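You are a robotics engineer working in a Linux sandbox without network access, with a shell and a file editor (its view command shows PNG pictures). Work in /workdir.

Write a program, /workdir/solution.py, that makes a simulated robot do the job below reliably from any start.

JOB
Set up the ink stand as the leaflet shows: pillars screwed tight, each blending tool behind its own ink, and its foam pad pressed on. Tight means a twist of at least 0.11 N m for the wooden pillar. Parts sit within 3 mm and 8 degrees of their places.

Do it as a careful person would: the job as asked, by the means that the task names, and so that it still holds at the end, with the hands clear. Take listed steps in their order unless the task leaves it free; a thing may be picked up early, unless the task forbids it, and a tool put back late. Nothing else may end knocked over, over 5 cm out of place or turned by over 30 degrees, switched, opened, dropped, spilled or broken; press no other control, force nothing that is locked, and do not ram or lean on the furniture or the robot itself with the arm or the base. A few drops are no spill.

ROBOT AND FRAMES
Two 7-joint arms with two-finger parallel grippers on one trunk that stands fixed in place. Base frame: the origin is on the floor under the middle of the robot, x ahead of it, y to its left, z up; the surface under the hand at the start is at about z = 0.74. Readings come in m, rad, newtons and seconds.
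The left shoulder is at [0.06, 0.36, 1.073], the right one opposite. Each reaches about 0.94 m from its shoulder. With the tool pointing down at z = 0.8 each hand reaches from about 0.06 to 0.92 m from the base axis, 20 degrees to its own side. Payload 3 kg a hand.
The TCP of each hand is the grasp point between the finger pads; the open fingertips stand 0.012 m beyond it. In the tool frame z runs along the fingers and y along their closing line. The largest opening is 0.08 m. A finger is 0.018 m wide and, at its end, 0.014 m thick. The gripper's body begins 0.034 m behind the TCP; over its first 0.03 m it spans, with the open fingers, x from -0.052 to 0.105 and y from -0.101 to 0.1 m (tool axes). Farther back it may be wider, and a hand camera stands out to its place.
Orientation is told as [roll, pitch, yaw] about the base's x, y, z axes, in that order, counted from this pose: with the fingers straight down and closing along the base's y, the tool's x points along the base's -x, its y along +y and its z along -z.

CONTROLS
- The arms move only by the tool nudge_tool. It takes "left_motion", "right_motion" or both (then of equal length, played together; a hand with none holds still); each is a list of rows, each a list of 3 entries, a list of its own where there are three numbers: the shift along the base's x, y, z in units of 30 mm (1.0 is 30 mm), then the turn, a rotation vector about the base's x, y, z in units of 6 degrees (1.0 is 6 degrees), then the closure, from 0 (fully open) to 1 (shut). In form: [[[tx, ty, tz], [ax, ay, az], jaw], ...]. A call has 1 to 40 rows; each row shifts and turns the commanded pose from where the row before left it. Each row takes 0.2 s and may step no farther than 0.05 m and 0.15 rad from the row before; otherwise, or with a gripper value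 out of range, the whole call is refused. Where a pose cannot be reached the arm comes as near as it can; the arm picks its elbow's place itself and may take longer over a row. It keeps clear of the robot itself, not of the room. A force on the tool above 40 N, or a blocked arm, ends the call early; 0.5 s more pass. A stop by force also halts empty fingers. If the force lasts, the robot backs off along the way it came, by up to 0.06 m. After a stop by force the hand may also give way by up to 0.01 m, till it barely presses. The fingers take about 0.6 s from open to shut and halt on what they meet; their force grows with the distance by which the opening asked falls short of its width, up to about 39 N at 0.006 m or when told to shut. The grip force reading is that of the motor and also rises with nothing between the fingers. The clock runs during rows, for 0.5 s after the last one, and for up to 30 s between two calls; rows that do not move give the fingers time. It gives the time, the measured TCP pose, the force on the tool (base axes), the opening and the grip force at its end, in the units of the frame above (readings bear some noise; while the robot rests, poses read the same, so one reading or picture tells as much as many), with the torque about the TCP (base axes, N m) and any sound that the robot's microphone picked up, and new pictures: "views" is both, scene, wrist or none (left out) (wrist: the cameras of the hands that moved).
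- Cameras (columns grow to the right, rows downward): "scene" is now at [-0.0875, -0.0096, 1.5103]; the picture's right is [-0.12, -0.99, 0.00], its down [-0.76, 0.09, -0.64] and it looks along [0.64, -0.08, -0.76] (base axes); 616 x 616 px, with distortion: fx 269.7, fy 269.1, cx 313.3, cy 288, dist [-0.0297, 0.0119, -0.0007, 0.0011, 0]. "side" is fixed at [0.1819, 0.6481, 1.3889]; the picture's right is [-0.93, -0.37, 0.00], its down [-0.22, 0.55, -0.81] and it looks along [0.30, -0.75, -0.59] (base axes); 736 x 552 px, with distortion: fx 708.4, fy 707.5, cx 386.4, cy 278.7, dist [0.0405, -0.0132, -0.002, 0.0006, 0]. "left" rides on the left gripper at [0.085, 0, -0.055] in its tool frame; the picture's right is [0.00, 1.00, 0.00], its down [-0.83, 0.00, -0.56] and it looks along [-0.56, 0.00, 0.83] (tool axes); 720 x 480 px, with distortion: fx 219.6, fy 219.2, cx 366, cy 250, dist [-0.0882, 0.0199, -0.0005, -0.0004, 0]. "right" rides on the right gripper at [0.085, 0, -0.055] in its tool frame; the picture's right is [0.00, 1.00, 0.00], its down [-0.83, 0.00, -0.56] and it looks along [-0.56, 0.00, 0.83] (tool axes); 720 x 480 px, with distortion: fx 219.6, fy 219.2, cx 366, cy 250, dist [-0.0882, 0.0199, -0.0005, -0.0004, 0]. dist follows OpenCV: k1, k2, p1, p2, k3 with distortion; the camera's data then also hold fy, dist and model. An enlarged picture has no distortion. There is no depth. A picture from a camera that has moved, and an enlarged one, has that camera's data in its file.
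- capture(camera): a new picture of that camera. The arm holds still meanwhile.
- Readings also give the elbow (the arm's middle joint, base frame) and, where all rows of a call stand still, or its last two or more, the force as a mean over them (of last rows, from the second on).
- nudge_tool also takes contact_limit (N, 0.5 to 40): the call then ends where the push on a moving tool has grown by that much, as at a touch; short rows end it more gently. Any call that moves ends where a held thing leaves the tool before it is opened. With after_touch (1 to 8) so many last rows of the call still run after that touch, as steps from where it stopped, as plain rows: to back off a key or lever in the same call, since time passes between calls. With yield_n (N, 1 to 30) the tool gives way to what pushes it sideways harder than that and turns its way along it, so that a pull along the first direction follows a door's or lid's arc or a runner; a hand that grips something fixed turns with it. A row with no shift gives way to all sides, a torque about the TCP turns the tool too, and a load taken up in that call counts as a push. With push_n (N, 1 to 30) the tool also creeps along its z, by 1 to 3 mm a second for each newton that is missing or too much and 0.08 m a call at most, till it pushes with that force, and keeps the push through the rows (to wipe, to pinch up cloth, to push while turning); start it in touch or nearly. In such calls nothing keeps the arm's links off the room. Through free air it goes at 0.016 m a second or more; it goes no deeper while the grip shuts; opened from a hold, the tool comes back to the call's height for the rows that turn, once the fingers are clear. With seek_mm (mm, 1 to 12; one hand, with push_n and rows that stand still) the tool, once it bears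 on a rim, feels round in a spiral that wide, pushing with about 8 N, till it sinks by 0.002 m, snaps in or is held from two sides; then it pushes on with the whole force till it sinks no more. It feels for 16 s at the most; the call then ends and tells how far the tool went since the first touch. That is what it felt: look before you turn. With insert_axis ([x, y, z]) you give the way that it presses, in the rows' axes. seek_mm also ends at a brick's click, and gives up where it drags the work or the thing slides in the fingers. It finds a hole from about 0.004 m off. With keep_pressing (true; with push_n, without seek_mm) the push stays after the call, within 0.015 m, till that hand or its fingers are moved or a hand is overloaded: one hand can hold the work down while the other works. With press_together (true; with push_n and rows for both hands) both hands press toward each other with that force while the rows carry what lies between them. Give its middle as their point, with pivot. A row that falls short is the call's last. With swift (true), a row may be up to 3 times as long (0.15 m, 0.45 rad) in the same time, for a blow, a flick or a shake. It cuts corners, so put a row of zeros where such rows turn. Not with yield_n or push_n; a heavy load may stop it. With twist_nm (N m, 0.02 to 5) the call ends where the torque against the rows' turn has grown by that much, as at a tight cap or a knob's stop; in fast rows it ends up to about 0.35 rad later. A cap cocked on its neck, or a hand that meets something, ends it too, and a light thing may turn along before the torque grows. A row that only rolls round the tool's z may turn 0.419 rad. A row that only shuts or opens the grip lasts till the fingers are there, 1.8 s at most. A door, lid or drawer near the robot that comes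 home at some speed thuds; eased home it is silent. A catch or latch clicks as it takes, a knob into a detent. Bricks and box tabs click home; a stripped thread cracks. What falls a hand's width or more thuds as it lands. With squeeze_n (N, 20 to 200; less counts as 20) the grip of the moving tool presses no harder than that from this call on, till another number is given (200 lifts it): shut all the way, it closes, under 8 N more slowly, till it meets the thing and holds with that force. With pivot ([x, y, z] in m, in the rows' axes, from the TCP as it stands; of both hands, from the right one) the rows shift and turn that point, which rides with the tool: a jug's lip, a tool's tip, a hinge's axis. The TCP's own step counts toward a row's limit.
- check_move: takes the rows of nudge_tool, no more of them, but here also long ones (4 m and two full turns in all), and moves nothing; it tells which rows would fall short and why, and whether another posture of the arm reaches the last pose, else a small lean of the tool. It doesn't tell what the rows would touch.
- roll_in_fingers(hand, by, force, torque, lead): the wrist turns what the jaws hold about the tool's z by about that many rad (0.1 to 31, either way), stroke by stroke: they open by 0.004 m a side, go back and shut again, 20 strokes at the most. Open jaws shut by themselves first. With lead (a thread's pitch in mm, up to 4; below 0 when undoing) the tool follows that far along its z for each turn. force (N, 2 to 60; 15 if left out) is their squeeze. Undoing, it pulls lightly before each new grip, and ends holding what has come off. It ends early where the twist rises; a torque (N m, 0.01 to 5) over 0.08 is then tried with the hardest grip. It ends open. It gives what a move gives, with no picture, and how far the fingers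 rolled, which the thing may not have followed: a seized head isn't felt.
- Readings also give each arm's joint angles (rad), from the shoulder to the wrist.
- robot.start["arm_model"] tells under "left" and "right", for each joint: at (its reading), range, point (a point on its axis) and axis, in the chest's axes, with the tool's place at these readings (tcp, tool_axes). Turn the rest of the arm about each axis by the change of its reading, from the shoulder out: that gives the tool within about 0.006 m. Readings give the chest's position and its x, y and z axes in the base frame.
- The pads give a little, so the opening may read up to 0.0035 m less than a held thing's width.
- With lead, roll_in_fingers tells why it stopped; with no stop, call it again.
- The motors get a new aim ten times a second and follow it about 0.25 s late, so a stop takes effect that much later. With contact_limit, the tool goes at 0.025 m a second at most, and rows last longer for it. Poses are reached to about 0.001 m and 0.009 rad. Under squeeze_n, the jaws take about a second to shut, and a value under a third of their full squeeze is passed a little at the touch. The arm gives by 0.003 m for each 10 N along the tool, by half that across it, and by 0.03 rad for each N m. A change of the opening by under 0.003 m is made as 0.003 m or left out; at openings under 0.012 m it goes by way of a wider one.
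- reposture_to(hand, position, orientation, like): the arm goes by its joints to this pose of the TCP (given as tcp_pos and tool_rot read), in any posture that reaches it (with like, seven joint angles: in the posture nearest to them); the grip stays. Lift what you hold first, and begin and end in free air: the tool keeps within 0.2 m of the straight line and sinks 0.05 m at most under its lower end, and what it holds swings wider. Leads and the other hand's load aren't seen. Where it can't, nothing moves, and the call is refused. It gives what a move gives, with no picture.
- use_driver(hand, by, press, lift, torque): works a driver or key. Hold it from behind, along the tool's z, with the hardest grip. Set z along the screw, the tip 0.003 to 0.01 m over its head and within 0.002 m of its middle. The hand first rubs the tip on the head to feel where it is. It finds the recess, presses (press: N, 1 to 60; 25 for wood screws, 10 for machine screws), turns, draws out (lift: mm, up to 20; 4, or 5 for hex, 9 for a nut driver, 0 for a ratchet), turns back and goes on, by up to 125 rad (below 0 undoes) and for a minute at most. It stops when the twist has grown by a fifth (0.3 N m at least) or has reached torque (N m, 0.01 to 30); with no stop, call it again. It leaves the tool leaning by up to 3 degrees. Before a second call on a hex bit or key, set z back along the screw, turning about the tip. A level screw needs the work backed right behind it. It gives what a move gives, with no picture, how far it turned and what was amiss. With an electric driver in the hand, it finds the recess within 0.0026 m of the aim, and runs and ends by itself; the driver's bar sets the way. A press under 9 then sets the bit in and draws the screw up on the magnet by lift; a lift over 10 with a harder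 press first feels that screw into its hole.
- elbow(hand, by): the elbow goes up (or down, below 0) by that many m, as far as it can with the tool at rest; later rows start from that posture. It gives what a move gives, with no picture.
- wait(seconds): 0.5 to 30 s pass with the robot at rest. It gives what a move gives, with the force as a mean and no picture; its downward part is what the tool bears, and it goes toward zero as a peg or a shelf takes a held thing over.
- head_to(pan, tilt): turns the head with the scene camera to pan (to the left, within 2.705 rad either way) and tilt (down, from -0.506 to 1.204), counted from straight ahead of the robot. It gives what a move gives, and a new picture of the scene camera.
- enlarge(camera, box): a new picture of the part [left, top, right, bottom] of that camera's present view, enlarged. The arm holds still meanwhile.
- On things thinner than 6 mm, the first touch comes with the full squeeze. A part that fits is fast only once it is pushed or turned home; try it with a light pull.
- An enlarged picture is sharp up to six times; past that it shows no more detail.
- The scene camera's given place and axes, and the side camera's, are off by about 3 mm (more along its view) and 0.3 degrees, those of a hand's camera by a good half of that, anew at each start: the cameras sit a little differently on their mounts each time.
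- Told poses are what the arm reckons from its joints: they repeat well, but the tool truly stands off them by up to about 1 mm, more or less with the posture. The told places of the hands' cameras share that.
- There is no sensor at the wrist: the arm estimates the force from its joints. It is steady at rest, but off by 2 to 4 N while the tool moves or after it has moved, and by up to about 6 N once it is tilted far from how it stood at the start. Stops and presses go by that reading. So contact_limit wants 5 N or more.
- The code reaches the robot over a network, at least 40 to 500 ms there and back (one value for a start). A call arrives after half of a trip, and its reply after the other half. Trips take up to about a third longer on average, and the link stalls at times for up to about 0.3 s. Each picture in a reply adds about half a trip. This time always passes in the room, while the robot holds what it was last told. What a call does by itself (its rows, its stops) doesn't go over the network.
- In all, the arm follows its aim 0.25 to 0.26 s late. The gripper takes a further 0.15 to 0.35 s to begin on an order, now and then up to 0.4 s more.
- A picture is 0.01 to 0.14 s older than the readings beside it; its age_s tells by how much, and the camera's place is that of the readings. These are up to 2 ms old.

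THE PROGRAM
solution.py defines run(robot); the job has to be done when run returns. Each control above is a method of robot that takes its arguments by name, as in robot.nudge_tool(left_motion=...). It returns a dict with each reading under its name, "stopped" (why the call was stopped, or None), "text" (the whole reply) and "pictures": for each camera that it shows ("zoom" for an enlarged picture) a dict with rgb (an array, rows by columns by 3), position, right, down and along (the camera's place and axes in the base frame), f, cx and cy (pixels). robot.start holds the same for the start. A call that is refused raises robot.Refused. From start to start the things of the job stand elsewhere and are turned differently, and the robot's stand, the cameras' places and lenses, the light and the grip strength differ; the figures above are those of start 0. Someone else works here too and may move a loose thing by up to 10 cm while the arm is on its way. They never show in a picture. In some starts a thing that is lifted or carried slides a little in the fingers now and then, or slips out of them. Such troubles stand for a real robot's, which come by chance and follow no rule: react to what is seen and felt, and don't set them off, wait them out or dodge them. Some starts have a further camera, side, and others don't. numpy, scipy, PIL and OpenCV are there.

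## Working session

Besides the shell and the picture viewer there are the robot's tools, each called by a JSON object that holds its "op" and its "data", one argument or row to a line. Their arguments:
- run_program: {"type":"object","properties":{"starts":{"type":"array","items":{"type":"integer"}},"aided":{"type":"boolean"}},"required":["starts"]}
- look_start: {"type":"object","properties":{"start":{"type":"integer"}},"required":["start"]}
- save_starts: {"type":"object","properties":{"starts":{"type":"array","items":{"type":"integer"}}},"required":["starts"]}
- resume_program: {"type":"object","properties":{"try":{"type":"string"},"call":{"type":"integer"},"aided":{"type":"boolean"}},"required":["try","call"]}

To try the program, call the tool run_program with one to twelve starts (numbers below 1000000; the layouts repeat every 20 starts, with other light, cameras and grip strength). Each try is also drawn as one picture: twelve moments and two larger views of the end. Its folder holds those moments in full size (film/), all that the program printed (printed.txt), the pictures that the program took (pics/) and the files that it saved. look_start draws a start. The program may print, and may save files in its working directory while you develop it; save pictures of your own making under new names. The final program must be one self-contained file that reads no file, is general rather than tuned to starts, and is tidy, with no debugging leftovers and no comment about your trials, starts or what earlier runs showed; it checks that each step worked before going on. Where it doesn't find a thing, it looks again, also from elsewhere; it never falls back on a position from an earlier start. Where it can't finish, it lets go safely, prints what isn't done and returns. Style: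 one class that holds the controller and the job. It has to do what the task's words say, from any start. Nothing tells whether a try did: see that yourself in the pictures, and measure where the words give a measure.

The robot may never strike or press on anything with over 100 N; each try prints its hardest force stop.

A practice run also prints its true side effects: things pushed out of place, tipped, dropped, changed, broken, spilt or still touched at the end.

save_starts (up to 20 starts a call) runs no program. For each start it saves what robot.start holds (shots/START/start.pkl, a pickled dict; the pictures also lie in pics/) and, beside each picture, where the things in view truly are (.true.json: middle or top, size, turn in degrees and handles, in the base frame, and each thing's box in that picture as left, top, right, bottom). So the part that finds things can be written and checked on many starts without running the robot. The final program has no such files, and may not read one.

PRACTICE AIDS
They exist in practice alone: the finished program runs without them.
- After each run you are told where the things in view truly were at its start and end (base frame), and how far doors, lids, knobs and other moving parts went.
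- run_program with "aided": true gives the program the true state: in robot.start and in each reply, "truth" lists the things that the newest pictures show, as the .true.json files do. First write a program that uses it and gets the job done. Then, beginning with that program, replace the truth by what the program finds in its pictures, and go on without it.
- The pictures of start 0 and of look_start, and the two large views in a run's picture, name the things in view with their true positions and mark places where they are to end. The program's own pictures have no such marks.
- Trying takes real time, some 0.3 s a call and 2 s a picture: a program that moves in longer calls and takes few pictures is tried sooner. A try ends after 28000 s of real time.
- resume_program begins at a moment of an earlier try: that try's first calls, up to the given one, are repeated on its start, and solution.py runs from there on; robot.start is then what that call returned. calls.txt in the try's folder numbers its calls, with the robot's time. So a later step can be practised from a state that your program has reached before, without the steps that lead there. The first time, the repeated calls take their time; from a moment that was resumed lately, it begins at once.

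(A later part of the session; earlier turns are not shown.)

```bash
cd /workdir; cat src/p1_head.py src/p5_job.py
```

```text
"""Sets up the ink stand as its leaflet shows, with two arms and their cameras.

Poses are 4 x 4 matrices in the base frame, lengths are metres and angles radians.
Things are found by fitting the edges of their known shapes to enlarged pictures.
"""
import collections
import contextlib
import functools
import itertools
from types import SimpleNamespace

import cv2
import numpy as np
from numpy.linalg import inv as inverse
from scipy.spatial.transform import Rotation

HANDS = ("left", "right")
SIDE = {"left": 1.0, "right": -1.0}
UP = np.array([0.0, 0.0, 1.0])
TABLE_Z = 0.74

# The parts in the leaflet's order, and what each is put on.
COUNT = {"pillar": 2, "rail": 1, "cube": 5, "tool": 5, "pad": 5}
HOST = {"pillar": "plate", "rail": "plate", "cube": "plate", "tool": "rail", "pad": "tool"}

# The kit, in the frame of the base plate: middle of its top, x from the pockets to the studs.
TABLE_LEVEL, BOARD_LEVEL, RACK_LEVEL, LEAFLET_LEVEL = -0.028, -0.018, 0.044, 0.109
STUD_X, STUD_Y, STUD_HEIGHT = 0.030, 0.128, 0.012
POCKET_X, POCKET_HALF, POCKET_DEPTH = -0.032, 0.01675, 0.007
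PLACES_Y = (0.088, 0.044, 0.0, -0.044, -0.088)
PILLAR_LENGTH, PIN_LENGTH = 0.0664, 0.015
RAIL_THICKNESS = 0.008
HEAD_HEIGHT, PAD_HEIGHT = 0.015, 0.011
DRAWING_SCALE = 0.3135


def box(x0, x1, y0, y1, z0, z1):
    low, high = np.array([x0, y0, z0]), np.array([x1, y1, z1])
    return "box", (low + high) / 2, np.abs(high - low) / 2


def cylinder(radius, z0, z1, x=0.0, y=0.0):
    return "cylinder", np.array([x, y, (z0 + z1) / 2]), np.array([radius, radius, (z1 - z0) / 2])


SOLIDS = {
    "plate": [box(-0.06, 0.06, -0.146, 0.146, BOARD_LEVEL, 0)]
    + [cylinder(0.003, 0, STUD_HEIGHT, STUD_X, y) for y in (-STUD_Y, STUD_Y)],
    "leaflet": [box(-0.1485, 0.1485, -0.21, 0.21, -0.02, 0)],
    "drawing": [],
    "board": [box(-0.13, 0.17, -0.37, 0.37, TABLE_LEVEL, BOARD_LEVEL), box(-0.6, 0.8, -1, 1, -0.1, TABLE_LEVEL)]
    + [box(0.103, 0.157, y - 0.008, y + 0.008, BOARD_LEVEL, -0.007) for y in (-0.06, 0.06)]
    + [box(0.034 * i, 0.068 * i, 0.122 * j, 0.155 * j, BOARD_LEVEL, -0.007) for i in (-1, 1) for j in (-1, 1)],
    "rack": [box(-0.057, 0.057, -0.077, 0.077, BOARD_LEVEL - RACK_LEVEL, 0)],
    "pillar": [cylinder(0.012, -0.0325, 0.0325), cylinder(0.0028, 0.0325, 0.0325 + PIN_LENGTH)],
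    "rail": [box(-0.02, 0.02, -0.142, 0.142, -0.004, 0.004)],
    "cube": [box(-0.0158, 0.0158, -0.0158, 0.0158, -0.0098, 0.0098)],
    "tool": [cylinder(0.0148, -0.0075, 0.0075), cylinder(0.0059, -0.034, -0.0075),
             cylinder(0.0074, -0.053, -0.034), cylinder(0.004, -0.059, -0.053)],
    "pad": [cylinder(0.0147, -0.0055, 0.0047)],
}

# Edges to look for. The last figure is 1 where the inside is the brighter side, -1 where it is
# the darker one and 0 where any change of colour will do.
#   rect: x, y, z, half x, half y     ring: x, y, z, radius
#   flanks: z0, z1, radius            corners: z0, z1, half side
EDGES = {
    "plate": [("rect", 0, 0, 0, 0.06, 0.146, 1)]
    + [("rect", POCKET_X, y, 0, POCKET_HALF, POCKET_HALF, -1) for y in PLACES_Y],
    "leaflet": [("rect", 0, 0, 0, 0.1485, 0.21, 1)]
    + [("rect", x, y, 0, 0.0645, 0.0492, 1) for x in (-0.074, 0.057) for y in 0.1005 * np.arange(-1.5, 2)],
    "drawing": [("rect", 0, 0, 0, 0.06 * DRAWING_SCALE, 0.146 * DRAWING_SCALE, -1)]
    + [("ring", x * DRAWING_SCALE, y * DRAWING_SCALE, 0, 0.016 * DRAWING_SCALE, 0)
       for x in (STUD_X, POCKET_X) for y in PLACES_Y],
    "rack": [("rect", 0, 0, 0, 0.057, 0.077, 1)],
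    "pillar": [("flanks", -0.031, 0.031, 0.012, 0), ("ring", 0, 0, -0.0325, 0.012, 0),
               ("ring", 0, 0, 0.0332, 0.012, 0), ("flanks", 0.0335, 0.0435, 0.0028, 0)],
    "rail": [("rect", 0, 0, 0.004, 0.02, 0.142, 0)]
    + [("ring", 0, y, 0.004, 0.008, -1) for y in PLACES_Y]
    + [("ring", 0, y, 0.004, 0.0033, -1) for y in (-STUD_Y, STUD_Y)],
    "cube": [("ring", 0, 0, 0.01, 0.0124, 1), ("ring", 0, 0, 0.01, 0.0113, -1),
             ("rect", 0, 0, 0.01, 0.0135, 0.0135, 0), ("rect", 0, 0, 0.0097, 0.0157, 0.0157, 0),
             ("rect", 0, 0, 0.001, 0.016, 0.016, -1), ("rect", 0, 0, -0.0097, 0.0158, 0.0158, 0),
             ("corners", -0.009, 0.009, 0.0157, 0)],
    "tool": [("ring", 0, 0, 0.0075, 0.0146, 0), ("ring", 0, 0, -0.0075, 0.0147, 0),
             ("flanks", -0.007, 0.006, 0.0147, 0), ("flanks", -0.029, -0.022, 0.0059, -1),
             ("flanks", -0.049, -0.042, 0.0074, -1), ("ring", 0, 0, -0.059, 0.004, -1)],
    "pad": [("ring", 0, 0, 0.0047, 0.0149, 0), ("ring", 0, 0, 0, 0.0149, 0),
            ("ring", 0, 0, -0.0055, 0.0147, 0), ("flanks", -0.005, 0.004, 0.0148, 0)],
}

# Lines on the surfaces along which a thing shows each of its colours.
PAINTS = {
    "plate": {"white": [("rect", 0.025, 0, 0, 0.025, 0.11, 0)]},
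    "leaflet": {"white": [("rect", 0, 0, 0, 0.14, 0.2, 0)]},
    "drawing": {},
    "rack": {"wood": [("rect", 0, 0, 0, 0.05, 0.07, 0)]},
    "pillar": {"wood": [("ring", 0, 0, z, 0.012, 0) for z in (-0.02, 0, 0.02)] + [("ring", 0, 0, 0.0325, 0.008, 0)],
               "brass": [("ring", 0, 0, z, 0.0028, 0) for z in (0.037, 0.04, 0.042, 0.044)]
               + [("ring", 0, 0, 0.0475, 0.001, 0)]},
    "rail": {"white": [("rect", 0, 0, 0.004, 0.014, 0.115, 0)]},
    "cube": {"ink": [("ring", 0, 0, 0.01, 0.007, 0), ("rect", 0, 0, 0.0055, 0.016, 0.016, 0)],
             "white": [("rect", 0, 0, -0.0055, 0.016, 0.016, 0), ("ring", 0, 0, -0.01, 0.01, 0)]},
    "tool": {"ink": [("ring", 0, 0, z, 0.0148, 0) for z in (-0.003, 0.001)],
             "black": [("ring", 0, 0, 0.0075, 0.009, 0), ("ring", 0, 0, -0.045, 0.0074, 0)]},
    "pad": {"ink": [("ring", 0, 0, 0.0047, 0.011, 0), ("ring", 0, 0, 0.002, 0.015, 0)],
            "foam": [("ring", 0, 0, 0.0047, 0.012, 0)],
            "grey": [("ring", 0, 0, -0.0055, 0.009, 0)]},
}

# The ranges of hue, saturation and brightness that a colour keeps in any light.
INKS = {"red": (-10, 11), "brown": (17, 31), "yellow": (39, 56), "green": (66, 150), "blue": (205, 250)}
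SHADES = {"white": [(-60, 300), (0, 0.22), (60, 300)], "black": [(-60, 300), (0, 0.25), (0, 90)],
          "grey": [(-60, 300), (0, 0.25), (60, 230)], "wood": [(28, 44), (0.25, 0.62), (80, 300)],
          "brass": [(33, 52), (0.45, 1), (80, 300)], "ink": [(-60, 300), (0.22, 1), (15, 300)],
          "foam": [(-60, 300), (0.3, 1), (70, 300)]}

# How each kind of thing may lie: its tilt, and the turn after which it looks the same again.
USUAL_RESTS = {"rail": [(0, np.pi)], "cube": [(0, np.pi / 2)], "tool": [(0, 0)], "pad": [(0, 0)],
               "pillar": [(0, 0), (np.pi / 2, 2 * np.pi)]}
OTHER_RESTS = {"cube": [(np.pi / 2, 2 * np.pi), (np.pi, np.pi / 2)], "tool": [(0, 0), (1.42, 2 * np.pi), (np.pi, 0)],
               "pad": [(np.pi / 2, 2 * np.pi), (np.pi, 0)]}


# ---------------------------------------------------------------- the job

ENTRY = {"pillar": 0.019, "rail": 0.022, "cube": 0.016, "tool": 0.06, "pad": 0.014}
LINE_UP = {"pillar": 0.017, "rail": 0.02, "cube": 0.009, "tool": 0.057, "pad": 0.0011}
DROPS = {"pillar": [0.0], "rail": [0.0], "cube": np.arange(0.0005, 0.015, 0.001),
         "tool": [0.0005, 0.005, 0.012, 0.02, 0.03], "pad": [0.0012, 0.003, 0.005]}
TIGHT_TORQUE, PAD_PRESS, DRAG_PRESS = 0.16, 19, 7
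SLACK, SLIDE = 0.0026, 0.01
WAY_DOWN = np.linspace(0, 0.1, 5)
MOST_SETBACKS, MOST_MOVES = 10, 70


def clearance(kind, pose):
    """How far a thing has to rise from where it rests to be free."""
    return ENTRY["tool"] if kind == "tool" and tilt_of(pose) < 0.5 else 0.012


class Setback(Exception):
    """A step did not work; the robot looks around again and has another go."""


class InkStand:
    """Controls the robot and does the job."""

    def __init__(self, robot):
        self.robot = robot
        self.readings = dict(robot.start)
        self.arms = {hand: arm_of(robot.start, hand) for hand in HANDS}
        self.lenses = dict(robot.start["pictures"])
        self.mounts = dict.fromkeys(HANDS, CAMERA_MOUNT)
        self.gains = dict.fromkeys(self.lenses, (1, 1, 1))
        self.jaws = dict.fromkeys(HANDS, 0.0)
        self.working = None
        self.held = None
        self.plates = {}
        self.fixtures = {}
        self.things = []
        self.order = None
        self.out_of_reach = []
        self.failed_grips = []
        self.shoves = []
        self.misses = collections.Counter()
        self.surveys = self.moves = self.setbacks = 0

    # ---- moving

    def call(self, control, **arguments):
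        reply = getattr(self.robot, control)(**arguments)
        self.readings.update(reply)
        return reply.get("stopped")

    def tool(self, hand):
        rotation = Rotation.from_euler("xyz", self.readings[hand + "_tool_rot"]).as_matrix()
        return frame(rotation @ DOWN, self.readings[hand + "_tcp_pos"])

    def opening(self, hand):
        return self.readings[hand + "_opening"]

    def play(self, hand, rows, **options):
        return self.call("nudge_tool", **{hand + "_motion": rows}, **options)

    def move(self, hand, goal, stride=0.02, **options):
        rows = rows_between(self.tool(hand), goal, self.jaws[hand], stride)
        return self.play(hand, rows + still_rows(1, self.jaws[hand]), **options)

    def feel_to(self, hand, goal, limit, slack):
        """Moves gently till the hand meets something; tells whether it got near enough to the goal."""
        for _ in range(2):
            self.move(hand, goal, contact_limit=limit)
            if apart(self.tool(hand), goal) < slack:
                return True
        return False

    def settle(self, hand, goal, lever=0.05):
        """Creeps to a nearby pose; the joints stick, so that may take several small moves."""
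        for attempt in range(6):
            error = difference(goal, self.tool(hand)) * [1, 1, 0.6, lever, lever, lever]
            if np.abs(error).max() < 0.00025 + 0.00005 * attempt or self.move(hand, goal):
                return

    def set_opening(self, hand, opening, **options):
        self.jaws[hand] = float(np.clip(1 - opening / 0.08, 0, 1))
        self.play(hand, still_rows(2, self.jaws[hand]), **options)

    def solids(self, without=None):
        parts = list(self.fixtures.items()) + [(t.kind, t.pose) for t in self.things if t is not without]
        return [solid for kind, pose in parts for solid in placed(SOLIDS[kind], pose)]

    def use(self, hand):
        """Only one hand at a time works over the table."""
        if self.working not in (None, hand):
            self.park(self.working)
        self.working = hand

    def park(self, hand):
        self.travel(hand, frame(DOWN, (0.39, 0.57 * SIDE[hand], 1.08)))

    def travel(self, hand, goal):
        """Takes a hand, with what it holds, up, over everything else and down to a pose."""
        self.use(hand)
        points, gaps = hand_skin(round(80 * (1 - self.jaws[hand]))), gauge(self.solids(self.held))
        if self.held:
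            points = np.r_[hand_skin(40), apply(self.held.in_hand, skin(SOLIDS[self.held.kind]))]
        stopped, floor, longest = None, TABLE_Z, LONGEST_SWEEP
        for _ in range(14):
            if np.linalg.norm(difference(goal, self.tool(hand)) * [1, 1, 0, 0.1, 0.1, 0.1]) < 0.014:
                stopped = self.move(hand, goal, contact_limit=15)
                break
            sweep = next_sweep(self.arms[hand], self.readings[hand + "_joint angles"],
                               np.array([self.tool(hand), goal]), floor, longest, points, gaps)
            if sweep is None:
                break
            try:
                stopped = self.move(hand, sweep.start, 0.045) or self.call(
                    "reposture_to", hand=hand, position=sweep.end[:3, 3].tolist(), like=sweep.posture.tolist(),
                    orientation=Rotation.from_matrix(sweep.end[:3, :3] @ DOWN).as_euler("xyz").tolist())
            except self.robot.Refused:
                floor, longest = min(sweep.level + 0.04, TABLE_Z + 0.3), 0.65 * longest
            if stopped:
                break
        short = not stopped and np.abs(difference(goal, self.tool(hand)) * [1, 1, 1, 0.1, 0.1, 0.1]).max() > 0.006
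        if short or "blocked" in str(stopped):
            self.out_of_reach.append((hand, goal))
        if short or stopped:
            raise Setback(stopped or f"the {hand} arm finds no way there")

    # ---- looking

    def look(self, camera, points):
        """An enlarged view that takes in the points."""
        lens, screens = self.lenses[camera], []
        if camera in HANDS:
            pose = self.tool(camera) @ self.mounts[camera]
            screens = placed(hand_solids(self.opening(camera)), self.tool(camera))
        else:
            pose = camera_pose(lens)
        local = apply(inverse(pose), points)
        flat = np.clip(local[:, :2] / np.maximum(local[:, 2:], 0.01), -2, 2)
        square = (flat ** 2).sum(1, keepdims=True)
        pixels = lens["f"] * flat * (1 + lens["dist"][0] * square + lens["dist"][1] * square ** 2)
        size = np.array(lens["rgb"].shape[1::-1])
        low = np.clip(pixels.min(0) + [lens["cx"], lens["cy"]], 0, size - 60)
        high = np.clip(pixels.max(0) + [lens["cx"], lens["cy"]], low + 60, size)
        picture = self.robot.enlarge(camera=camera, box=[int(v) for v in (*low, *high)])["pictures"]["zoom"]
        return make_view(picture, pose, self.gains[camera], screens)

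    def look_at(self, camera, kind, pose, margin):
        shape = [(name, middle, half + margin) for name, middle, half in SOLIDS[kind]]
        return self.look(camera, apply(pose, corners_of(shape)))

    def hold_camera(self, hand, place, yaw, pitch):
        """Brings a hand's camera to a place over the kit, or as near to it as the arm reaches with ease."""
        plate, arm = self.fixtures["plate"], self.arms[hand]
        rotation = plate[:3, :3] @ spin(z=np.radians(yaw)) @ spin(y=np.radians(pitch)) @ DOWN
        spot = apply(plate, place) - rotation @ CAMERA_MOUNT[:3, 3]
        easy = arm.points[0] + 0.5 * unit(spot - arm.points[0])
        tools = np.array([frame(rotation, (*point[:2], spot[2])) for point in np.linspace(spot, easy, 12)])
        self.travel(hand, tools[np.argmax(follow(arm, easy_postures(arm, tools), tools)[1] < 4)])

    def balance(self, camera, plate, views):
        """Sets a camera's colour gains so that the plate looks grey."""
        colours = paint_samples("plate", "white", plate, views) / self.gains[camera]
        colours = colours[colours.max(1) <= max(245, np.percentile(colours.max(1), 20))]
        self.gains[camera] = 1 / np.median(colours / colours.mean(1, keepdims=True), 0)

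    def find_kit(self):
        """Finds the plate, the rack and the leaflet with the head, and reads the order of the inks."""
        for hand in HANDS:
            self.park(hand)
        area = box(0.28, 0.95, -0.5, 0.5, TABLE_Z, TABLE_Z + 0.05)
        for pan, tilt in ((0, 0.85), (0.2, 0.7), (-0.2, 0.7), (0, 0.6)):
            self.call("head_to", pan=pan, tilt=tilt)
            self.lenses["scene"] = self.readings["pictures"]["scene"]
< truncated lines 298-634 >
...er.kind != host or apart(other.pose, expected) > 0.02
                         for solid in placed(SOLIDS[other.kind], other.pose)]
        pose, quality = fit(host, expected, [view], [0.001, 0.001, 0.0002, 0.0005, 0.0005, 0.002], 0.003)
        if quality > 0.35:
            return pose @ inverse(expected) @ goal
        if thing is self.held and thing.kind not in ("cube", "pad"):
            raise Setback(f"the {host} is not where it was")
        return goal

    def measure_seat(self, hand, seat):
        """Measures the held thing and its place in one view."""
        view = self.inspect_held(hand, self.surroundings(self.held.kind, seat, hand))
        return self.seat_in(view, hand, self.held, seat)

    def insert(self, hand, seat):
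        """Lowers the held thing into its place, feeling for the way in where it sticks; gives that place."""
        kind, entry = self.held.kind, ENTRY[self.held.kind]
        short = {"pillar": 0.0075, "tool": 0.006}.get(kind, 0.002)
        self.aim(hand, [self.seat_pose(kind, seat, hand)], True, entry + SLIDE)
        for _ in range(3):
            goal = self.measure_seat(hand, seat)
            place = self.aim(hand, [goal], True, entry)
            drop = (place @ self.held.in_hand)[2, 3] - goal[2, 3]
            self.settle(hand, shift(z=max(0, LINE_UP[kind] - drop)) @ place, 0.1 if kind == "rail" else 0.04)
            if drop < LINE_UP[kind]:
                self.move(hand, place, contact_limit=10)
            self.check_grip(hand)
            if self.tool(hand)[2, 3] > place[2, 3] + short and kind in ("pillar", "rail", "cube"):
                self.play(hand, still_rows(2, self.jaws[hand]), push_n=12, seek_mm=3, insert_axis=[0, 0, -1])
            if self.tool(hand)[2, 3] < place[2, 3] + short:
                return goal
            self.move(hand, shift(z=entry) @ place)
        raise Setback(f"the {kind} does not go into its place")

    def release(self, hand):
        thing, self.held = self.held, None
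        thing.pose = self.tool(hand) @ thing.in_hand
        self.set_opening(hand, max(self.opening(hand), WIDTH[thing.kind]) + 0.006)

    def withdraw(self, hand):
        self.move(hand, raised(self.tool(hand), 0.04), 0.014)

    def set_down(self, hand, goals):
        entry = clearance(self.held.kind, goals[0])
        self.aim(hand, goals, False, entry + SLIDE)
        with contextlib.suppress(Setback):
            self.inspect_held(hand)
        if not self.feel_to(hand, self.aim(hand, goals, False, entry + SLIDE), 8, 0.015):
            raise Setback(f"something is in the way of the {self.held.kind}")
        self.release(hand)
        self.withdraw(hand)

    def screw_tight(self, hand, goal):
        """Turns the pillar that stands on a stud until it is tight."""
        self.move(hand, frame(spin(z=heading(-self.tool(hand)[:3, 0])) @ DOWN, goal[:3, 3] + 0.028 * UP))
        for _ in range(4):
            stopped = self.call("roll_in_fingers", hand=hand, by=25, torque=TIGHT_TORQUE, lead=1.0)
            self.jaws[hand] = 1 - self.opening(hand) / 0.08
            if stopped and "torque asked" in stopped:
                return
        raise Setback("the pillar does not get tight")

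    def touch_pose(self, hand, thing, point, slide, turns=24, also=()):
        """A pose with the shut fingertips at a point, from which they have room to slide a thing, or None."""
        gaps = gauge([(shape, into @ shift(*share * slide), half)
                      for shape, into, half in self.solids(thing) for share in (0, 0.5, 1)] + list(also))
        groups = touches(point, heading(slide) + np.arange(turns) * 2 * np.pi / turns)
        poses = (self.best_pose(hand, tools, 0, gaps, self.tool(hand), (0, 0.003))[1] for tools in groups)
        return next((pose for pose in poses if pose is not None), None)

    def press(self, hand, thing, slide, force=DRAG_PRESS, lead=0.0):
        """Presses on the top of a thing with the shut fingertips, then drags it; tells whether it could."""
        top = np.r_[thing.pose[:2, 3], body_of(thing.kind, thing.pose)[:, 2].max() + 0.001]
        pose = self.touch_pose(hand, thing, top + lead * unit(slide), slide)
        if pose is None:
            return False
        self.set_opening(hand, 0, squeeze_n=200)
        self.travel(hand, shift(z=0.008) @ pose)
        idle = self.readings[hand + "_contact_force"][2]
        self.move(hand, shift(z=-0.007) @ pose, contact_limit=6)
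        self.play(hand, still_rows(8, 1.0), push_n=force)
        felt = self.readings[hand + "_contact_force"][2] - idle
        rows = rows_between(shift(*(self.tool(hand) - pose)[:2, 3]), shift(*slide), 1.0, 0.003)
        self.play(hand, rows + still_rows(5, 1.0), push_n=DRAG_PRESS, contact_limit=2 * DRAG_PRESS)
        self.withdraw(hand)
        self.set_opening(hand, WIDTH[thing.kind] + 0.012)
        if felt < force - DRAG_PRESS:
            raise Setback(f"the {thing.kind} did not take the press")
        return True

    def push(self, hand, thing, slide):
        """Pushes a thing along from behind with the shut fingertips; tells whether there was room to try."""
        way, body = unit(slide), body_of(thing.kind, thing.pose)
        point = np.r_[thing.pose[:2, 3], body[:, 2].min() + 0.002]
        point += (((body - point) @ way).min() - 0.02) * way
        pose = self.touch_pose(hand, thing, point, slide + 0.008 * way, 4 if thing.kind == "pad" else 24,
                               placed(SOLIDS[thing.kind], thing.pose))
        if pose is None:
            return False
        self.set_opening(hand, 0, squeeze_n=200)
        self.travel(hand, raised(pose, 0.03))
        if self.feel_to(hand, pose, 8, 0.003):
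            self.feel_to(hand, shift(*slide + 0.008 * way) @ pose, 8, 0.003)
        self.withdraw(hand)
        return True

    def shove(self, thing):
        """Slides a thing that the fingers cannot get around to where there is more room; tells whether it could."""
        solids, body = self.solids(thing), body_of(thing.kind, shift(z=0.004) @ thing.pose)
        halo = thing.pose[:3, 3] + skin([cylinder(0.03, 0, 0.01), cylinder(0.07, 0.04, 0.09)])

        def promise(slide):
            gaps = [distance_to(solids, body + share * slide).min() for share in np.linspace(0, 1, 5)]
            tried = any(np.linalg.norm(thing.pose[:3, 3] - start) < 0.006 and unit(slide) @ way > 0.9
                        for start, way in self.shoves)
            if tried or min(gaps) < min(gaps[0], 0) - 0.0005:
                return 0.0
            room = np.minimum(distance_to(solids, halo + slide), 0.02).mean()
            return room + bool(slide.any() and self.pickings(thing, shift(*slide) @ thing.pose))

        angles = heading(variants(thing.kind, thing.pose)[0][:3, 1]) + np.arange(16) * np.pi / 8
        slides = [length * spin(z=angle)[:, 0] for length in (0.025, 0.05) for angle in angles]
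        ranking = sorted(zip(map(promise, slides), slides), key=lambda pair: -pair[0])
        slides = [slide for value, slide in ranking[:8] if value > max(promise(0 * slide), 0.5 * ranking[0][0])]
        methods = self.push, self.press, functools.partial(self.press, lead=0.009)
        for method, slide, hand in itertools.product(methods, slides, self.hands_near(thing)):
            self.shoves.append((thing.pose[:3, 3], unit(slide)))
            if method(hand, thing, slide):
                return True
            self.shoves.pop()
        return False

    def make_room(self, things):
        """Takes a closer look at things that seem impossible to grip, and shoves one clear if they are."""
        for thing in things:
            self.study(self.hands_near(thing)[0], thing)
            if self.plan(thing):
                return
            if self.shove(thing):
                raise Setback(f"the {thing.kind} had to be shoved clear")
        raise Setback(f"no {self.unfinished()[0]} can be found and gripped")

    def in_place(self, hand, thing, goal, slack):
        self.inspect(hand, thing, goal)
        error = min((difference(thing.pose, pose) for pose in variants(thing.kind, goal)), key=np.linalg.norm)
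        turn = np.linalg.norm(error[3:]) if thing.kind in PERIOD else tilt_of(thing.pose)
        return max(np.hypot(error[0], error[1]), abs(error[2]) - 0.0004) < slack and turn < 0.1

    def press_on(self, hand, pad, on_tool, middle):
        """Presses a pad onto its tool and slides the two to the middle of their play; tells whether they sit well."""
        goal = shift(*(pad.pose - on_tool)[:2, 3] / 2) @ middle
        for slack in (0.0012, 0.0016, SLACK):
            if not self.press(hand, pad, (goal - pad.pose)[:3, 3] * [1, 1, 0], PAD_PRESS):
                return False
            if self.in_place(hand, pad, goal, slack):
                return True
        return False

    def fasten(self, hand, thing, seat, goal):
        """Screws or presses home a thing that has been put into its place, and checks how it sits."""
        if thing.kind == "pillar":
            self.screw_tight(hand, goal)
        self.withdraw(hand)
        centring = 0.0013 + 0.0004 * self.misses["pad", seat] if thing.kind == "pad" else np.inf
        good = self.in_place(hand, thing, goal, min(centring, SLACK))
        if thing.kind == "pad" and good:
            good = self.press_on(hand, thing, goal, self.seat_pose("pad", seat, hand))
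        for _ in range(3):
            if thing.kind == "cube" and not good and apart(thing.pose, goal) < 0.012:
                way = (goal[:3, 3] - thing.pose[:3, 3]) * [1, 1, 0] + 0.02 * thing.pose[:3, 2] * [1, 1, 0]
                if self.press(hand, thing, way):
                    self.study(hand, thing, goal)
                    good = self.in_place(hand, thing, goal, SLACK)
        thing.seat, thing.checked = seat if good else None, True
        self.misses[thing.kind, seat] += not good

    def resume(self, thing, seat):
        """Goes on with a thing that is found at its place."""
        hand, kind = self.working, thing.kind
        self.study(hand, thing)
        goal = self.seat_in(self.look(hand, self.surroundings(kind, seat, hand)), hand, thing, seat)
        if kind == "pillar":
            _, place = self.placing(hand, thing, grips(kind)[0][1], [shift(*thing.pose[:3, 3])], True, self.tool(hand))
            if place is None or np.linalg.norm(thing.pose[:2, 3] - goal[:2, 3]) > 0.004:
                return
            self.travel(hand, raised(place, 0.03))
            self.move(hand, place, contact_limit=12)
        self.fasten(hand, thing, seat, goal)

    def advance(self, kind):
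        """Moves one part of that kind into its place, or nearer to it."""
        def urgency(thing):
            on_plate = distance_to(placed(SOLIDS["plate"], self.fixtures["plate"]), thing.pose[None, :3, 3])[0] < 0.04
            seat = self.seat_for(thing) or 0
            return self.misses[kind, seat] // 3, not on_plate, tilt_of(thing.pose) > 0.8, kind == "cube" and seat % 2

        things = sorted((thing for thing in self.loose(kind) if self.seat_for(thing) is not None), key=urgency)
        things = [self.blocker(thing) or thing for thing in things]
        for thing in things:
            seat = self.seat_for(thing)
            if thing.kind == kind and seat is not None and not thing.checked \
                    and apart(thing.pose, self.seat_pose(kind, seat, "right")) < 0.01:
                self.resume(thing, seat)
                if thing.seat is not None:
                    return
            plan = self.plan(thing)
            if plan:
                break
        else:
            self.make_room(things)
            return
        plan = self.pick(thing, plan)
        if plan and plan.final:
            seat = self.seat_for(thing)
            goal = self.insert(plan.hand, seat)
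            self.release(plan.hand)
            thing.pose = min(variants(kind, goal), key=lambda pose: np.linalg.norm(pose - thing.pose))
            self.fasten(plan.hand, thing, seat, goal)
        elif plan:
            self.set_down(plan.hand, plan.goals)

    def review(self):
        """Looks over the finished stand; a cube or pad that has left its place counts as loose again."""
        hand, views = self.working, []
        for y in (0.06, -0.06):
            self.hold_camera(hand, (-0.09, y, 0.21), 0, 0)
            views.append(self.look(hand, apply(self.plates[hand], corners_of([box(-0.06, 0.06, -0.12, 0.12, 0, 0.1)]))))
        for thing in self.seated("cube") + self.seated("pad"):
            seen = sighting(thing.kind, thing.pose, [behind(view, self.solids(thing)) for view in views])
            if seen.merit < 0.45 or apart(seen.pose, thing.pose) > 0.005:
                seat, thing.seat = thing.seat, None
                self.resume(thing, seat)
        if self.unfinished():
            raise Setback("a part has left its place")

    def let_go(self):
        """Puts whatever is held back, or else on a free spot, and draws the hand clear."""
        hand, thing = self.working, self.held
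        if thing:
            self.set_opening(hand, 0)
            spots = itertools.chain([[thing.origin]], self.stopovers(thing))
            for goals in itertools.takewhile(lambda _: self.held and self.gripped(hand), spots):
                with contextlib.suppress(Setback, self.robot.Refused):
                    self.set_down(hand, goals)
        if self.held and self.opening(hand) > 0.004:
            self.move(hand, shift(z=TABLE_Z + 0.014 - self.tool(hand)[2, 3]) @ self.tool(hand), contact_limit=8)
            self.release(hand)
        self.held = None
        if hand:
            self.move(hand, shift(z=max(0.0, TABLE_Z + 0.17 - self.tool(hand)[2, 3])) @ self.tool(hand))

    def unfinished(self):
        return [kind for kind in COUNT if len(self.seated(kind)) < COUNT[kind]]

    def work(self):
        """Looks around and builds on, until the stand is complete or a step does not work."""
        if not self.fixtures:
            self.find_kit()
        self.survey()
        while self.unfinished():
            self.moves += 1
            if self.moves > MOST_MOVES:
                return
            before = sum(thing.seat is not None for thing in self.things)
            self.advance(self.unfinished()[0])
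            if sum(thing.seat is not None for thing in self.things) > before:
                self.setbacks = 0
        self.review()

    def run(self):
        while self.setbacks < MOST_SETBACKS:
            try:
                self.work()
                break
            except (Setback, self.robot.Refused) as setback:
                print("Setback:", setback)
                self.setbacks += 1
                self.let_go()
        with contextlib.suppress(Setback):
            self.use(None)
        for kind in self.unfinished():
            print(f"Not done: {COUNT[kind] - len(self.seated(kind))} of {COUNT[kind]} {kind}s are not in place.")


def run(robot):
    InkStand(robot).run()
```

```bash
cd /workdir; sed -n 170,350p src/p5_job.py
```

```text
        for hand in HANDS:
            self.park(hand)
        area = box(0.28, 0.95, -0.5, 0.5, TABLE_Z, TABLE_Z + 0.05)
        for pan, tilt in ((0, 0.85), (0.2, 0.7), (-0.2, 0.7), (0, 0.6)):
            self.call("head_to", pan=pan, tilt=tilt)
            self.lenses["scene"] = self.readings["pictures"]["scene"]
            view = self.look("scene", corners_of([area]) + [0, pan, 0])
            grid = tiles(shift(z=TABLE_Z - TABLE_LEVEL), (0.3, 0.85), (-0.4, 0.4), 0.01)
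            plate, quality = find_flat("plate", [spin(z=a) for a in np.linspace(-0.6, 0.6, 17)], grid, 0.01, view)
            if quality < 0.6:
                continue
            self.balance("scene", plate, [view])
            view = self.look("scene", apply(plate, corners_of([box(0.1, 0.4, -0.36, 0.4, 0, 0.2)])))
            leans = [plate[:3, :3] @ spin(z=a) @ spin(y=-np.pi / 3) for a in np.linspace(-0.4, 0.4, 17)]
            grid = tiles(plate @ shift(z=LEAFLET_LEVEL), (0.15, 0.5), (-0.35, 0.35), 0.01)
            leaflet, _ = find_flat("leaflet", leans, grid, 0.01, view)
            self.order = None if leaflet is None else read_order(leaflet, self.look_at("scene", "leaflet", leaflet, 0))
            if self.order:
                self.fixtures = {"plate": plate, "board": plate, "leaflet": leaflet}
                return
        raise Setback("the base plate or the leaflet cannot be seen")

    def calibrate(self, hand):
        """Looks at the plate from four sides to learn where it is and how the camera sits on the hand."""
        side, plate, views = -SIDE[hand], self.fixtures["plate"], []
        for place, yaw, pitch in (((-0.06, 0, 0.2), 0, 0), ((-0.04, -0.04 * side, 0.17), 45 * side, 22),
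                                  ((0, -0.11 * side, 0.19), 90 * side, 0), ((0.03, -0.04 * side, 0.2), 130 * side, 10)):
            self.hold_camera(hand, place, yaw, pitch)
            views.append(self.look_at(hand, "plate", plate, 0.012))
        grid = tiles(frame(plate[:3, :3], (*plate[:2, 3], TABLE_Z - TABLE_LEVEL)), (-0.1, 0.1), (-0.1, 0.1), 0.005)
        plate, quality = find_flat("plate", [spin(z=heading(plate[:3, 0]))], grid, 0.005, views[0])
        if quality > 0.4:
            level = frame(spin(z=heading(plate[:3, 0])), (*plate[:2, 3], TABLE_Z - TABLE_LEVEL))
            plate, correction, quality = fit_mount(level, views)
        if quality < 0.6:
            raise Setback(f"the {hand} hand's camera does not show the base plate")
        self.mounts[hand] = self.mounts[hand] @ correction
        self.plates[hand] = self.fixtures["plate"] = self.fixtures["board"] = plate
        self.balance(hand, plate, views)

    def overviews(self, hand):
        """Wide views of the hand's half of the table, each time from other places."""
        if hand not in self.plates:
            self.calibrate(hand)
        views = []
        for k, y in enumerate((0.06, 0.24, 0.42)):
            x, pitch = ((-0.09, 8), (0.06, 30), (-0.02, 18))[(k % 2 + self.surveys) % 3]
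            self.hold_camera(hand, (x, y * SIDE[hand], 0.31), 0, pitch)
            area = box(-0.21, 0.25, -0.28, 0.28, BOARD_LEVEL, BOARD_LEVEL)
            views.append(self.look(hand, apply(self.plates[hand] @ shift(y=0.9 * y * SIDE[hand]), corners_of([area]))))
        return views

    def survey(self):
        """Finds all the parts that are not in their places yet."""
        hands = sorted(HANDS, key=lambda hand: hand != self.working)
        views = [view for hand in hands for view in self.overviews(hand)]
        self.surveys += 1
        plate = self.fixtures["plate"]
        region = plate, (-0.22, 0.28), (-0.6, 0.6)
        grid = tiles(plate @ shift(z=RACK_LEVEL), *region[1:], 0.006)
        guesses = itertools.islice(likely_poses("rack", [frame(plate[:3, :3])], grid, views, 0.006), 12)
        racks = [judged("rack", guess, views, [0.01, 0.01, 0.0001, 0.0005, 0.0005, 0.1], 0.007) for guess, _ in guesses]
        rack = max(racks, key=lambda thing: thing.merit, default=None)
        if rack and rack.merit > 0.5:
            self.fixtures["rack"] = rack.pose
        self.things = [thing for thing in self.things if thing.seat is not None]
        ground = self.solids()
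        views = [behind(view, [solid for solid in ground if inverse(solid[1])[2, 3] > plate[2, 3] - 0.01])
                 for view in views]
        found = []
        seen = [sighting(kind, shift(z=rise) @ self.seat_pose(kind, seat, self.working), views)
                for kind in self.unfinished()[:1] for seat in self.free_seats(kind) for rise in (0, 0.007)]
        for rests in (USUAL_RESTS, OTHER_RESTS):
            for kind in rests:
                sure = [thing for thing in found if thing.merit > 0.76]
                wanted = COUNT[kind] - sum(thing.kind == kind for thing in self.things + sure)
                if wanted:
                    known = self.things + [thing for thing in sure if thing.merit > 0.84]
                    seen += sightings(kind, rests[kind], region, ground, views, known, wanted)
                    found = distinct(seen, self.things, views)
        self.things += found
        for thing in found:
            if self.seat_for(thing) is None:
                thing.hue = None

    def inspect(self, hand, thing, *other_poses):
        """Measures a thing from close by; it is near where it was or near one of the other poses."""
        solids = self.solids(thing)
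        views = [behind(self.look_at(hand, thing.kind, thing.pose, 0.015), solids)]
        seen = best_of(sighting(thing.kind, thing.pose, views), (sighting(thing.kind, p, views) for p in other_poses))
        if thing.kind == "pad" and tilt_of(thing.pose) < 0.5:
            seen = best_of(flat_pad(thing.pose[:3, 3], solids, views), [seen], 0.1)
        if seen.merit < 0.45 and seen.quality < 0.75:
            raise Setback(f"the {thing.kind} is not where it was")
        thing.pose = seen.pose
        if seen.hue is not None and seen.merit > 0.8 * seen.quality:
            thing.hue = seen.hue

    def study(self, hand, thing, *other_poses):
        """Measures a thing from a safe height, from a side where little is in the way of the camera."""
        plate, solids = self.plates[hand], self.solids(thing)
        body = apply(shift(z=0.01) @ thing.pose, skin(SOLIDS[thing.kind][:1]))
        places = {yaw: apply(inverse(plate), thing.pose[:3, 3]) + spin(z=np.radians(yaw)) @ [-0.11, 0, 0.187]
                  for yaw in SIDE[hand] * np.array([0, -45, 45, -90, -130])}
        yaw = min(places, key=lambda yaw: hidden(solids, body, apply(plate, places[yaw]), 0).mean() + abs(yaw) / 300)
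        self.jaws[hand] = 1 - (WIDTH[thing.kind] + 0.012) / 0.08
        self.hold_camera(hand, places[yaw], yaw, 0)
        self.inspect(hand, thing, *other_poses)

    def inspect_held(self, hand, also=np.zeros((0, 3))):
        """Measures how the held thing sits in the fingers; the view also takes in the points given."""
        thing, tool = self.held, self.tool(hand)
        view = self.look(hand, np.r_[apply(tool @ thing.in_hand, 1.3 * corners_of(SOLIDS[thing.kind])), also])
        soft = thing.kind == "pad"
        squash = np.diag([1, self.opening(hand) / WIDTH["pad"] if soft else 1, 1, 1])

        def attempt(slide, x=0.0, lean=0.0, swivel=0.03 if soft else 0.1):
            start = shift(z=-slide) @ tool @ frame(spin(y=lean), (x, 0, 0))
            guess = start @ squash @ thing.in_hand
            freedom = [0.0004, 0.0004, 0.002] if soft else [0.002, 0.0005, 0.004]
            pose, quality = fit(thing.kind, guess, [view], freedom + [0.015, swivel, 0.015], 0.003, tool[:3, :3])
            return SimpleNamespace(pose=stepped(start @ thing.in_hand, difference(pose, guess)), merit=quality)

        slides = np.arange(0, {"pillar": 0.022, "pad": 0.007}.get(thing.kind, 0.01), 0.003)
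        seen = best_of(best_of(attempt(0.0, swivel=0.01), [attempt(0.0)]), map(attempt, slides[1:]))
        if seen.merit < 0.65 and not soft:
            others = itertools.product((0, 0.005, 0.01), (-0.005, 0, 0.005), (-0.2, 0, 0.2))
            seen = best_of(seen, itertools.starmap(attempt, others))
        if seen.merit < 0.35:
            raise Setback(f"the {thing.kind} does not sit well in the fingers")
        thing.pose, thing.in_hand = seen.pose, inverse(tool) @ seen.pose
        return view

    def gripped(self, hand):
        least, most = {"pad": (-0.013, 0.003), "cube": (-0.005, 0.007)}.get(self.held.kind, (-0.005, 0.003))
        return least < self.opening(hand) - WIDTH[self.held.kind] < most

    def check_grip(self, hand):
        if not self.gripped(hand):
            raise Setback(f"the {self.held.kind} is not in the fingers")

    # ---- planning

    def hands_near(self, thing):
        return sorted(HANDS, key=lambda hand: np.linalg.norm(thing.pose[:3, 3] - self.arms[hand].points[0]))

    def seated(self, kind):
        return [thing for thing in self.things if thing.kind == kind and thing.seat is not None]

    def loose(self, kind):
        return [thing for thing in self.things if thing.kind == kind and thing.seat is None]

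    def free_seats(self, kind):
        return [seat for seat in range(COUNT[kind]) if all(thing.seat != seat for thing in self.seated(kind))]

    def seat_for(self, thing):
        """The number of the place where a loose thing belongs, or None if its colour is unclear."""
        free = self.free_seats(thing.kind)
        if "ink" not in PAINTS[thing.kind]:
            return free[0]
        others = [other for other in self.loose(thing.kind) if other is not thing]
        ink = name_inks([other.hue for other in [thing] + others], [self.order[k] for k in free])[0]
        return ink and self.order.index(ink)

    def seat_pose(self, kind, seat, hand):
        rail_top = PILLAR_LENGTH + RAIL_THICKNESS
        place = {"plate": (0, 0, 0), "pillar": (STUD_X, STUD_Y * (-1) ** seat, PILLAR_LENGTH / 2),
                 "rail": (STUD_X, 0, rail_top - RAIL_THICKNESS / 2),
                 "cube": (POCKET_X, PLACES_Y[seat], 0.01 - POCKET_DEPTH),
                 "tool": (STUD_X, PLACES_Y[seat], rail_top + HEAD_HEIGHT / 2),
                 "pad": (STUD_X, PLACES_Y[seat], rail_top + HEAD_HEIGHT + PAD_HEIGHT / 2)}[kind]
        return self.plates[hand] @ shift(*place)

    def blocker(self, thing):
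        """Another loose thing that lies where this one belongs, or None."""
        body = body_of(thing.kind, self.seat_pose(thing.kind, self.seat_for(thing), "right"))
        return next((other for other in self.things if other.seat is None and other is not thing
                     and distance_to(placed(SOLIDS[other.kind], other.pose), body).min() < 0.001), None)

    def free_spots(self, thing):
        """A few spots on the plate or the board with level room for a thing, the handiest first."""
```

```bash
cd /workdir; sed -n 350,520p src/p5_job.py
```

```text
        """A few spots on the plate or the board with level room for a thing, the handiest first."""
        plate, solids = self.fixtures["plate"], self.solids(thing)
        solids += placed([box(-0.05, -0.014, -0.11, 0.11, 0, 0.005)], plate)
        spots = np.concatenate(tiles(plate, (-0.1, 0.14), (-0.34, 0.34), 0.02))
        spots[:, 2] = surface_under(solids, spots)
        for radius, angle in itertools.product((0.015, 0.03), np.arange(12) * np.pi / 6):
            around = spots + radius * np.array([np.cos(angle), np.sin(angle), 0])
            spots = spots[np.abs(surface_under(solids, around) - spots[:, 2]) < 0.001]
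        spots = spots[(distance_to(solids, spots + 0.04 * UP) > 0.039) & (spots[:, 2] < plate[2, 3] + 0.002)]
        goal = self.seat_pose(thing.kind, self.seat_for(thing) or 0, "right")
        costs = np.linalg.norm(spots - (goal[:3, 3] + thing.pose[:3, 3]) / 2, axis=1)
        if thing.kind != "pillar":
            costs -= 8 * np.minimum(distance_to(solids, spots + 0.13 * UP), 0.125)
        chosen = []
        for spot in spots[np.argsort(costs)]:
            if all(np.linalg.norm(spot - other) > 0.07 for other in chosen):
                chosen.append(spot)
        return chosen[:4]

    def stopovers(self, thing):
        """Groups of poses in which to set a thing down to grip it anew, the most useful first."""
        if thing.kind == "rail":
            yield from ([self.fixtures["plate"] @ shift(-0.015, y, 0.0045)] for y in (0, 0.06, -0.06))
            return
        spots = self.free_spots(thing)
        for tilt in {"pillar": [0, np.pi / 2], "tool": [1.42]}.get(thing.kind, [0, 0.5, np.pi / 2, 1.8]):
            height = foot_depth(thing.kind, spin(y=tilt)) + 0.0005
            sectors = (np.arange(12).reshape(4, 3) + 5 * self.moves) * np.pi / 6
            for yaws, spot in itertools.product(sectors if tilt else sectors[:1], spots):
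                yield [frame(spin(z=yaw) @ spin(y=tilt), spot + height * UP)
                       for yaw in (yaws if tilt or thing.kind == "cube" else [0])]

    def eligible(self, hand, tool):
        """Whether a pose points downward, keeps away from the other arm and has not been tried in vain."""
        return tool[2, 2] < -0.05 and abs(tool[2, 1]) < 0.6 and tool[1, 3] * SIDE[hand] > -0.33 \
            and not any(side == hand and alike(tool, other) for side, other in self.out_of_reach)

    def best_pose(self, hand, tools, opening, gaps, like, drops=(0.0,)):
        """Of these tool poses, raised by one of the drops, the one with a free view, most room and least strain."""
        best, points = (np.inf, None), hand_skin(round(1000 * opening))
        tools = np.array([tool for tool in tools if self.eligible(hand, tool)])
        if not len(tools):
            return best
        costs = strains(self.arms[hand], tools, gaps) + 4 * np.abs(tools[:, 2, 1])
        costs += 0.15 * np.linalg.norm(tools[:, :3, :3] - like[:3, :3], axis=(1, 2))
        costs += [3 * sum(alike(tool, other) for other in self.failed_grips) for tool in tools]
        for cost, tool in sorted(zip(costs, tools), key=lambda pair: pair[0]):
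            for drop in drops:
                if cost + 150 * drop >= best[0]:
                    break
                pose = shift(z=drop) @ tool
                room, way = gaps(apply(pose, points), 0.008), [shift(z=z) @ raised(pose, 0.025) for z in WAY_DOWN]
                if room.min() > 0.0009 and gaps(apply(way[0], SIGHT_LINE), 0.01).min() > 0.009 \
                        and all(gaps(apply(above, points), 0.002).min() > 0.0009 for above in way):
                    total = cost + 150 * drop + 1.5 * ((1 - room / 0.008) ** 3).sum()
                    best = min(best, (total, pose), key=lambda pair: pair[0])
                    break
        return best

    def placing(self, hand, thing, grip, goals, final, like):
        tools = [pose @ grip for goal in goals for pose in variants(thing.kind, goal)]
        drops = DROPS[thing.kind] if final or thing.kind == "pillar" else (0.0, 0.003, 0.007)
        return self.best_pose(hand, tools, WIDTH[thing.kind] + 0.006, gauge(self.solids(thing)), like, drops)

    def pickings(self, thing, pose):
        """The ways to take a thing at a pose, the easiest first; a slanting thing may be taken as if it were level."""
        kind, solids, ways = thing.kind, self.solids(thing), []
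        gaps = gauge(solids + placed(SOLIDS[kind], pose))
        stances = [(unsunk(kind, levelled(pose), solids), False)]
        stances += [(flattened(kind, pose), True)] * (0.07 < tilt_of(pose) < 0.6)
        for (stance, rough), hand, (cost, grip) in itertools.product(stances, HANDS, grips(kind)):
            exact = not rough and {"pillar": grip[2, 2] < -0.99, "rail": cost < 1}.get(kind, True)
            cost += 4 * np.linalg.norm(pose[:3, 3] - self.arms[hand].points[0]) + 0.7 * (hand != self.working)
            tools, drops = [variant @ grip for variant in variants(kind, stance)], (0, 0.002) if rough else (0,)
            effort, pick, opening = min(((*self.best_pose(hand, tools, opening, gaps, self.tool(hand), drops), opening)
                                         for opening in WIDTH[kind] + np.array([0.012, 0.006])),
                                        key=lambda option: option[0])
            if pick is not None:
                ways.append(SimpleNamespace(cost=cost + effort + 6 * rough, hand=hand, grip=grip, opening=opening,
                                            pick=pick, stance=stance, exact=exact))
        return sorted(ways, key=lambda way: way.cost)

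    def transfer(self, thing, ways, goals, final):
        """The best of the ways to take a thing with which it can be put at one of the goals, or None."""
        best, least = None, np.inf
        for way in ways:
            if way.cost < least and (way.exact or not final):
                effort, place = self.placing(way.hand, thing, way.grip, goals, final, way.pick)
                if way.cost + effort < least:
                    best, least = SimpleNamespace(**vars(way), place=place, goals=goals, final=final), way.cost + effort
        return best

    def plan(self, thing):
        """How to take a thing to its place or, where it is not due or no grip allows that, to a stopover."""
        seat = self.seat_for(thing)
        if seat is None:
            return None
        ways, due = self.pickings(thing, thing.pose), thing.kind == self.unfinished()[0] and not self.blocker(thing)
        direct = due and self.transfer(thing, ways, [self.seat_pose(thing.kind, seat, "right")], True)
        detours = (self.transfer(thing, ways, goals, False) for goals in self.stopovers(thing))
        return direct or next(filter(None, detours), None)

    # ---- handling

    def pick(self, thing, plan):
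        """Looks at a thing from just above it, takes it and lifts it. Gives the plan as it then stands, or None."""
        for attempt in range(4):
            hand, hover, expected = plan.hand, raised(plan.pick, 0.035), thing.pose
            self.jaws[hand] = 1 - plan.opening / 0.08
            self.travel(hand, hover)
            self.inspect(hand, thing)
            plan = self.plan(thing)
            if plan is None:
                return None
            same_grip = np.abs(difference(raised(plan.pick, 0.035), hover) * [30, 30, 30, 1, 1, 1]).max() < 0.6
            confirmed = attempt >= 2 and apart(thing.pose, expected) < 0.0015
            if hand == plan.hand and (same_grip or confirmed):
                self.jaws[hand] = 1 - plan.opening / 0.08
                self.travel(hand, raised(plan.pick, 0.035))
                thing.origin = plan.stance
                try:
                    self.grasp(hand, thing, plan.pick)
                except Setback:
                    self.failed_grips.append(plan.pick)
                    raise
                return plan
        raise Setback(f"the {thing.kind} looks different from every side")

    def grasp(self, hand, thing, pose):
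        if not self.feel_to(hand, pose, 12, 0.003):
            raise Setback(f"something is in the way of the fingers at the {thing.kind}")
        if apart(self.tool(hand), pose) > 0.0007:
            self.move(hand, pose)
        self.set_opening(hand, 0, squeeze_n=20 if thing.kind in ("cube", "pad") else 200)
        thing.in_hand = inverse(self.tool(hand)) @ thing.origin
        thing.in_hand[1, 3] = 0
        self.held = thing
        self.check_grip(hand)
        stopped = self.move(hand, shift(z=clearance(thing.kind, thing.pose) + 0.013) @ pose, 0.012)
        if stopped:
            raise Setback(stopped)

    def aim(self, hand, goals, final, entry):
        """Brings the held thing over a goal; gives the tool's pose for letting go of it there."""
        thing = self.held
        self.check_grip(hand)
        for lean in (0, 0.04, 0.08, 0.12) if thing.kind == "cube" else (0,):
            leaning = [goal @ shift(z=-0.01) @ frame(spin(y=-lean)) @ shift(z=0.01) for goal in goals]
            _, place = self.placing(hand, thing, inverse(thing.in_hand), leaning, final, self.tool(hand))
            if place is not None:
                self.travel(hand, shift(z=entry) @ place)
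                return place
        raise Setback(f"the {thing.kind} cannot be set down as it is held")

    def surroundings(self, kind, seat, hand):
        wide, close = box(-0.07, 0.04, -0.04, 0.04, -0.03, 0), box(-0.03, 0.03, -0.03, 0.03, -0.02, 0)
        return apply(self.seat_pose(kind, seat, hand), corners_of([wide if kind == "pillar" else close]))

    def seat_in(self, view, hand, thing, seat):
        """A thing's place, as the view shows the part that is to take it; only a cube or a pad may hide that part."""
        host = HOST[thing.kind]
        goal, expected = self.seat_pose(thing.kind, seat, hand), self.seat_pose(host, seat, hand)
        view.screens += [solid for other in self.things if other.kind != host or apart(other.pose, expected) > 0.02
                         for solid in placed(SOLIDS[other.kind], other.pose)]
        pose, quality = fit(host, expected, [view], [0.001, 0.001, 0.0002, 0.0005, 0.0005, 0.002], 0.003)
        if quality > 0.35:
            return pose @ inverse(expected) @ goal
        if thing is self.held and thing.kind not in ("cube", "pad"):
            raise Setback(f"the {host} is not where it was")
        return goal
```

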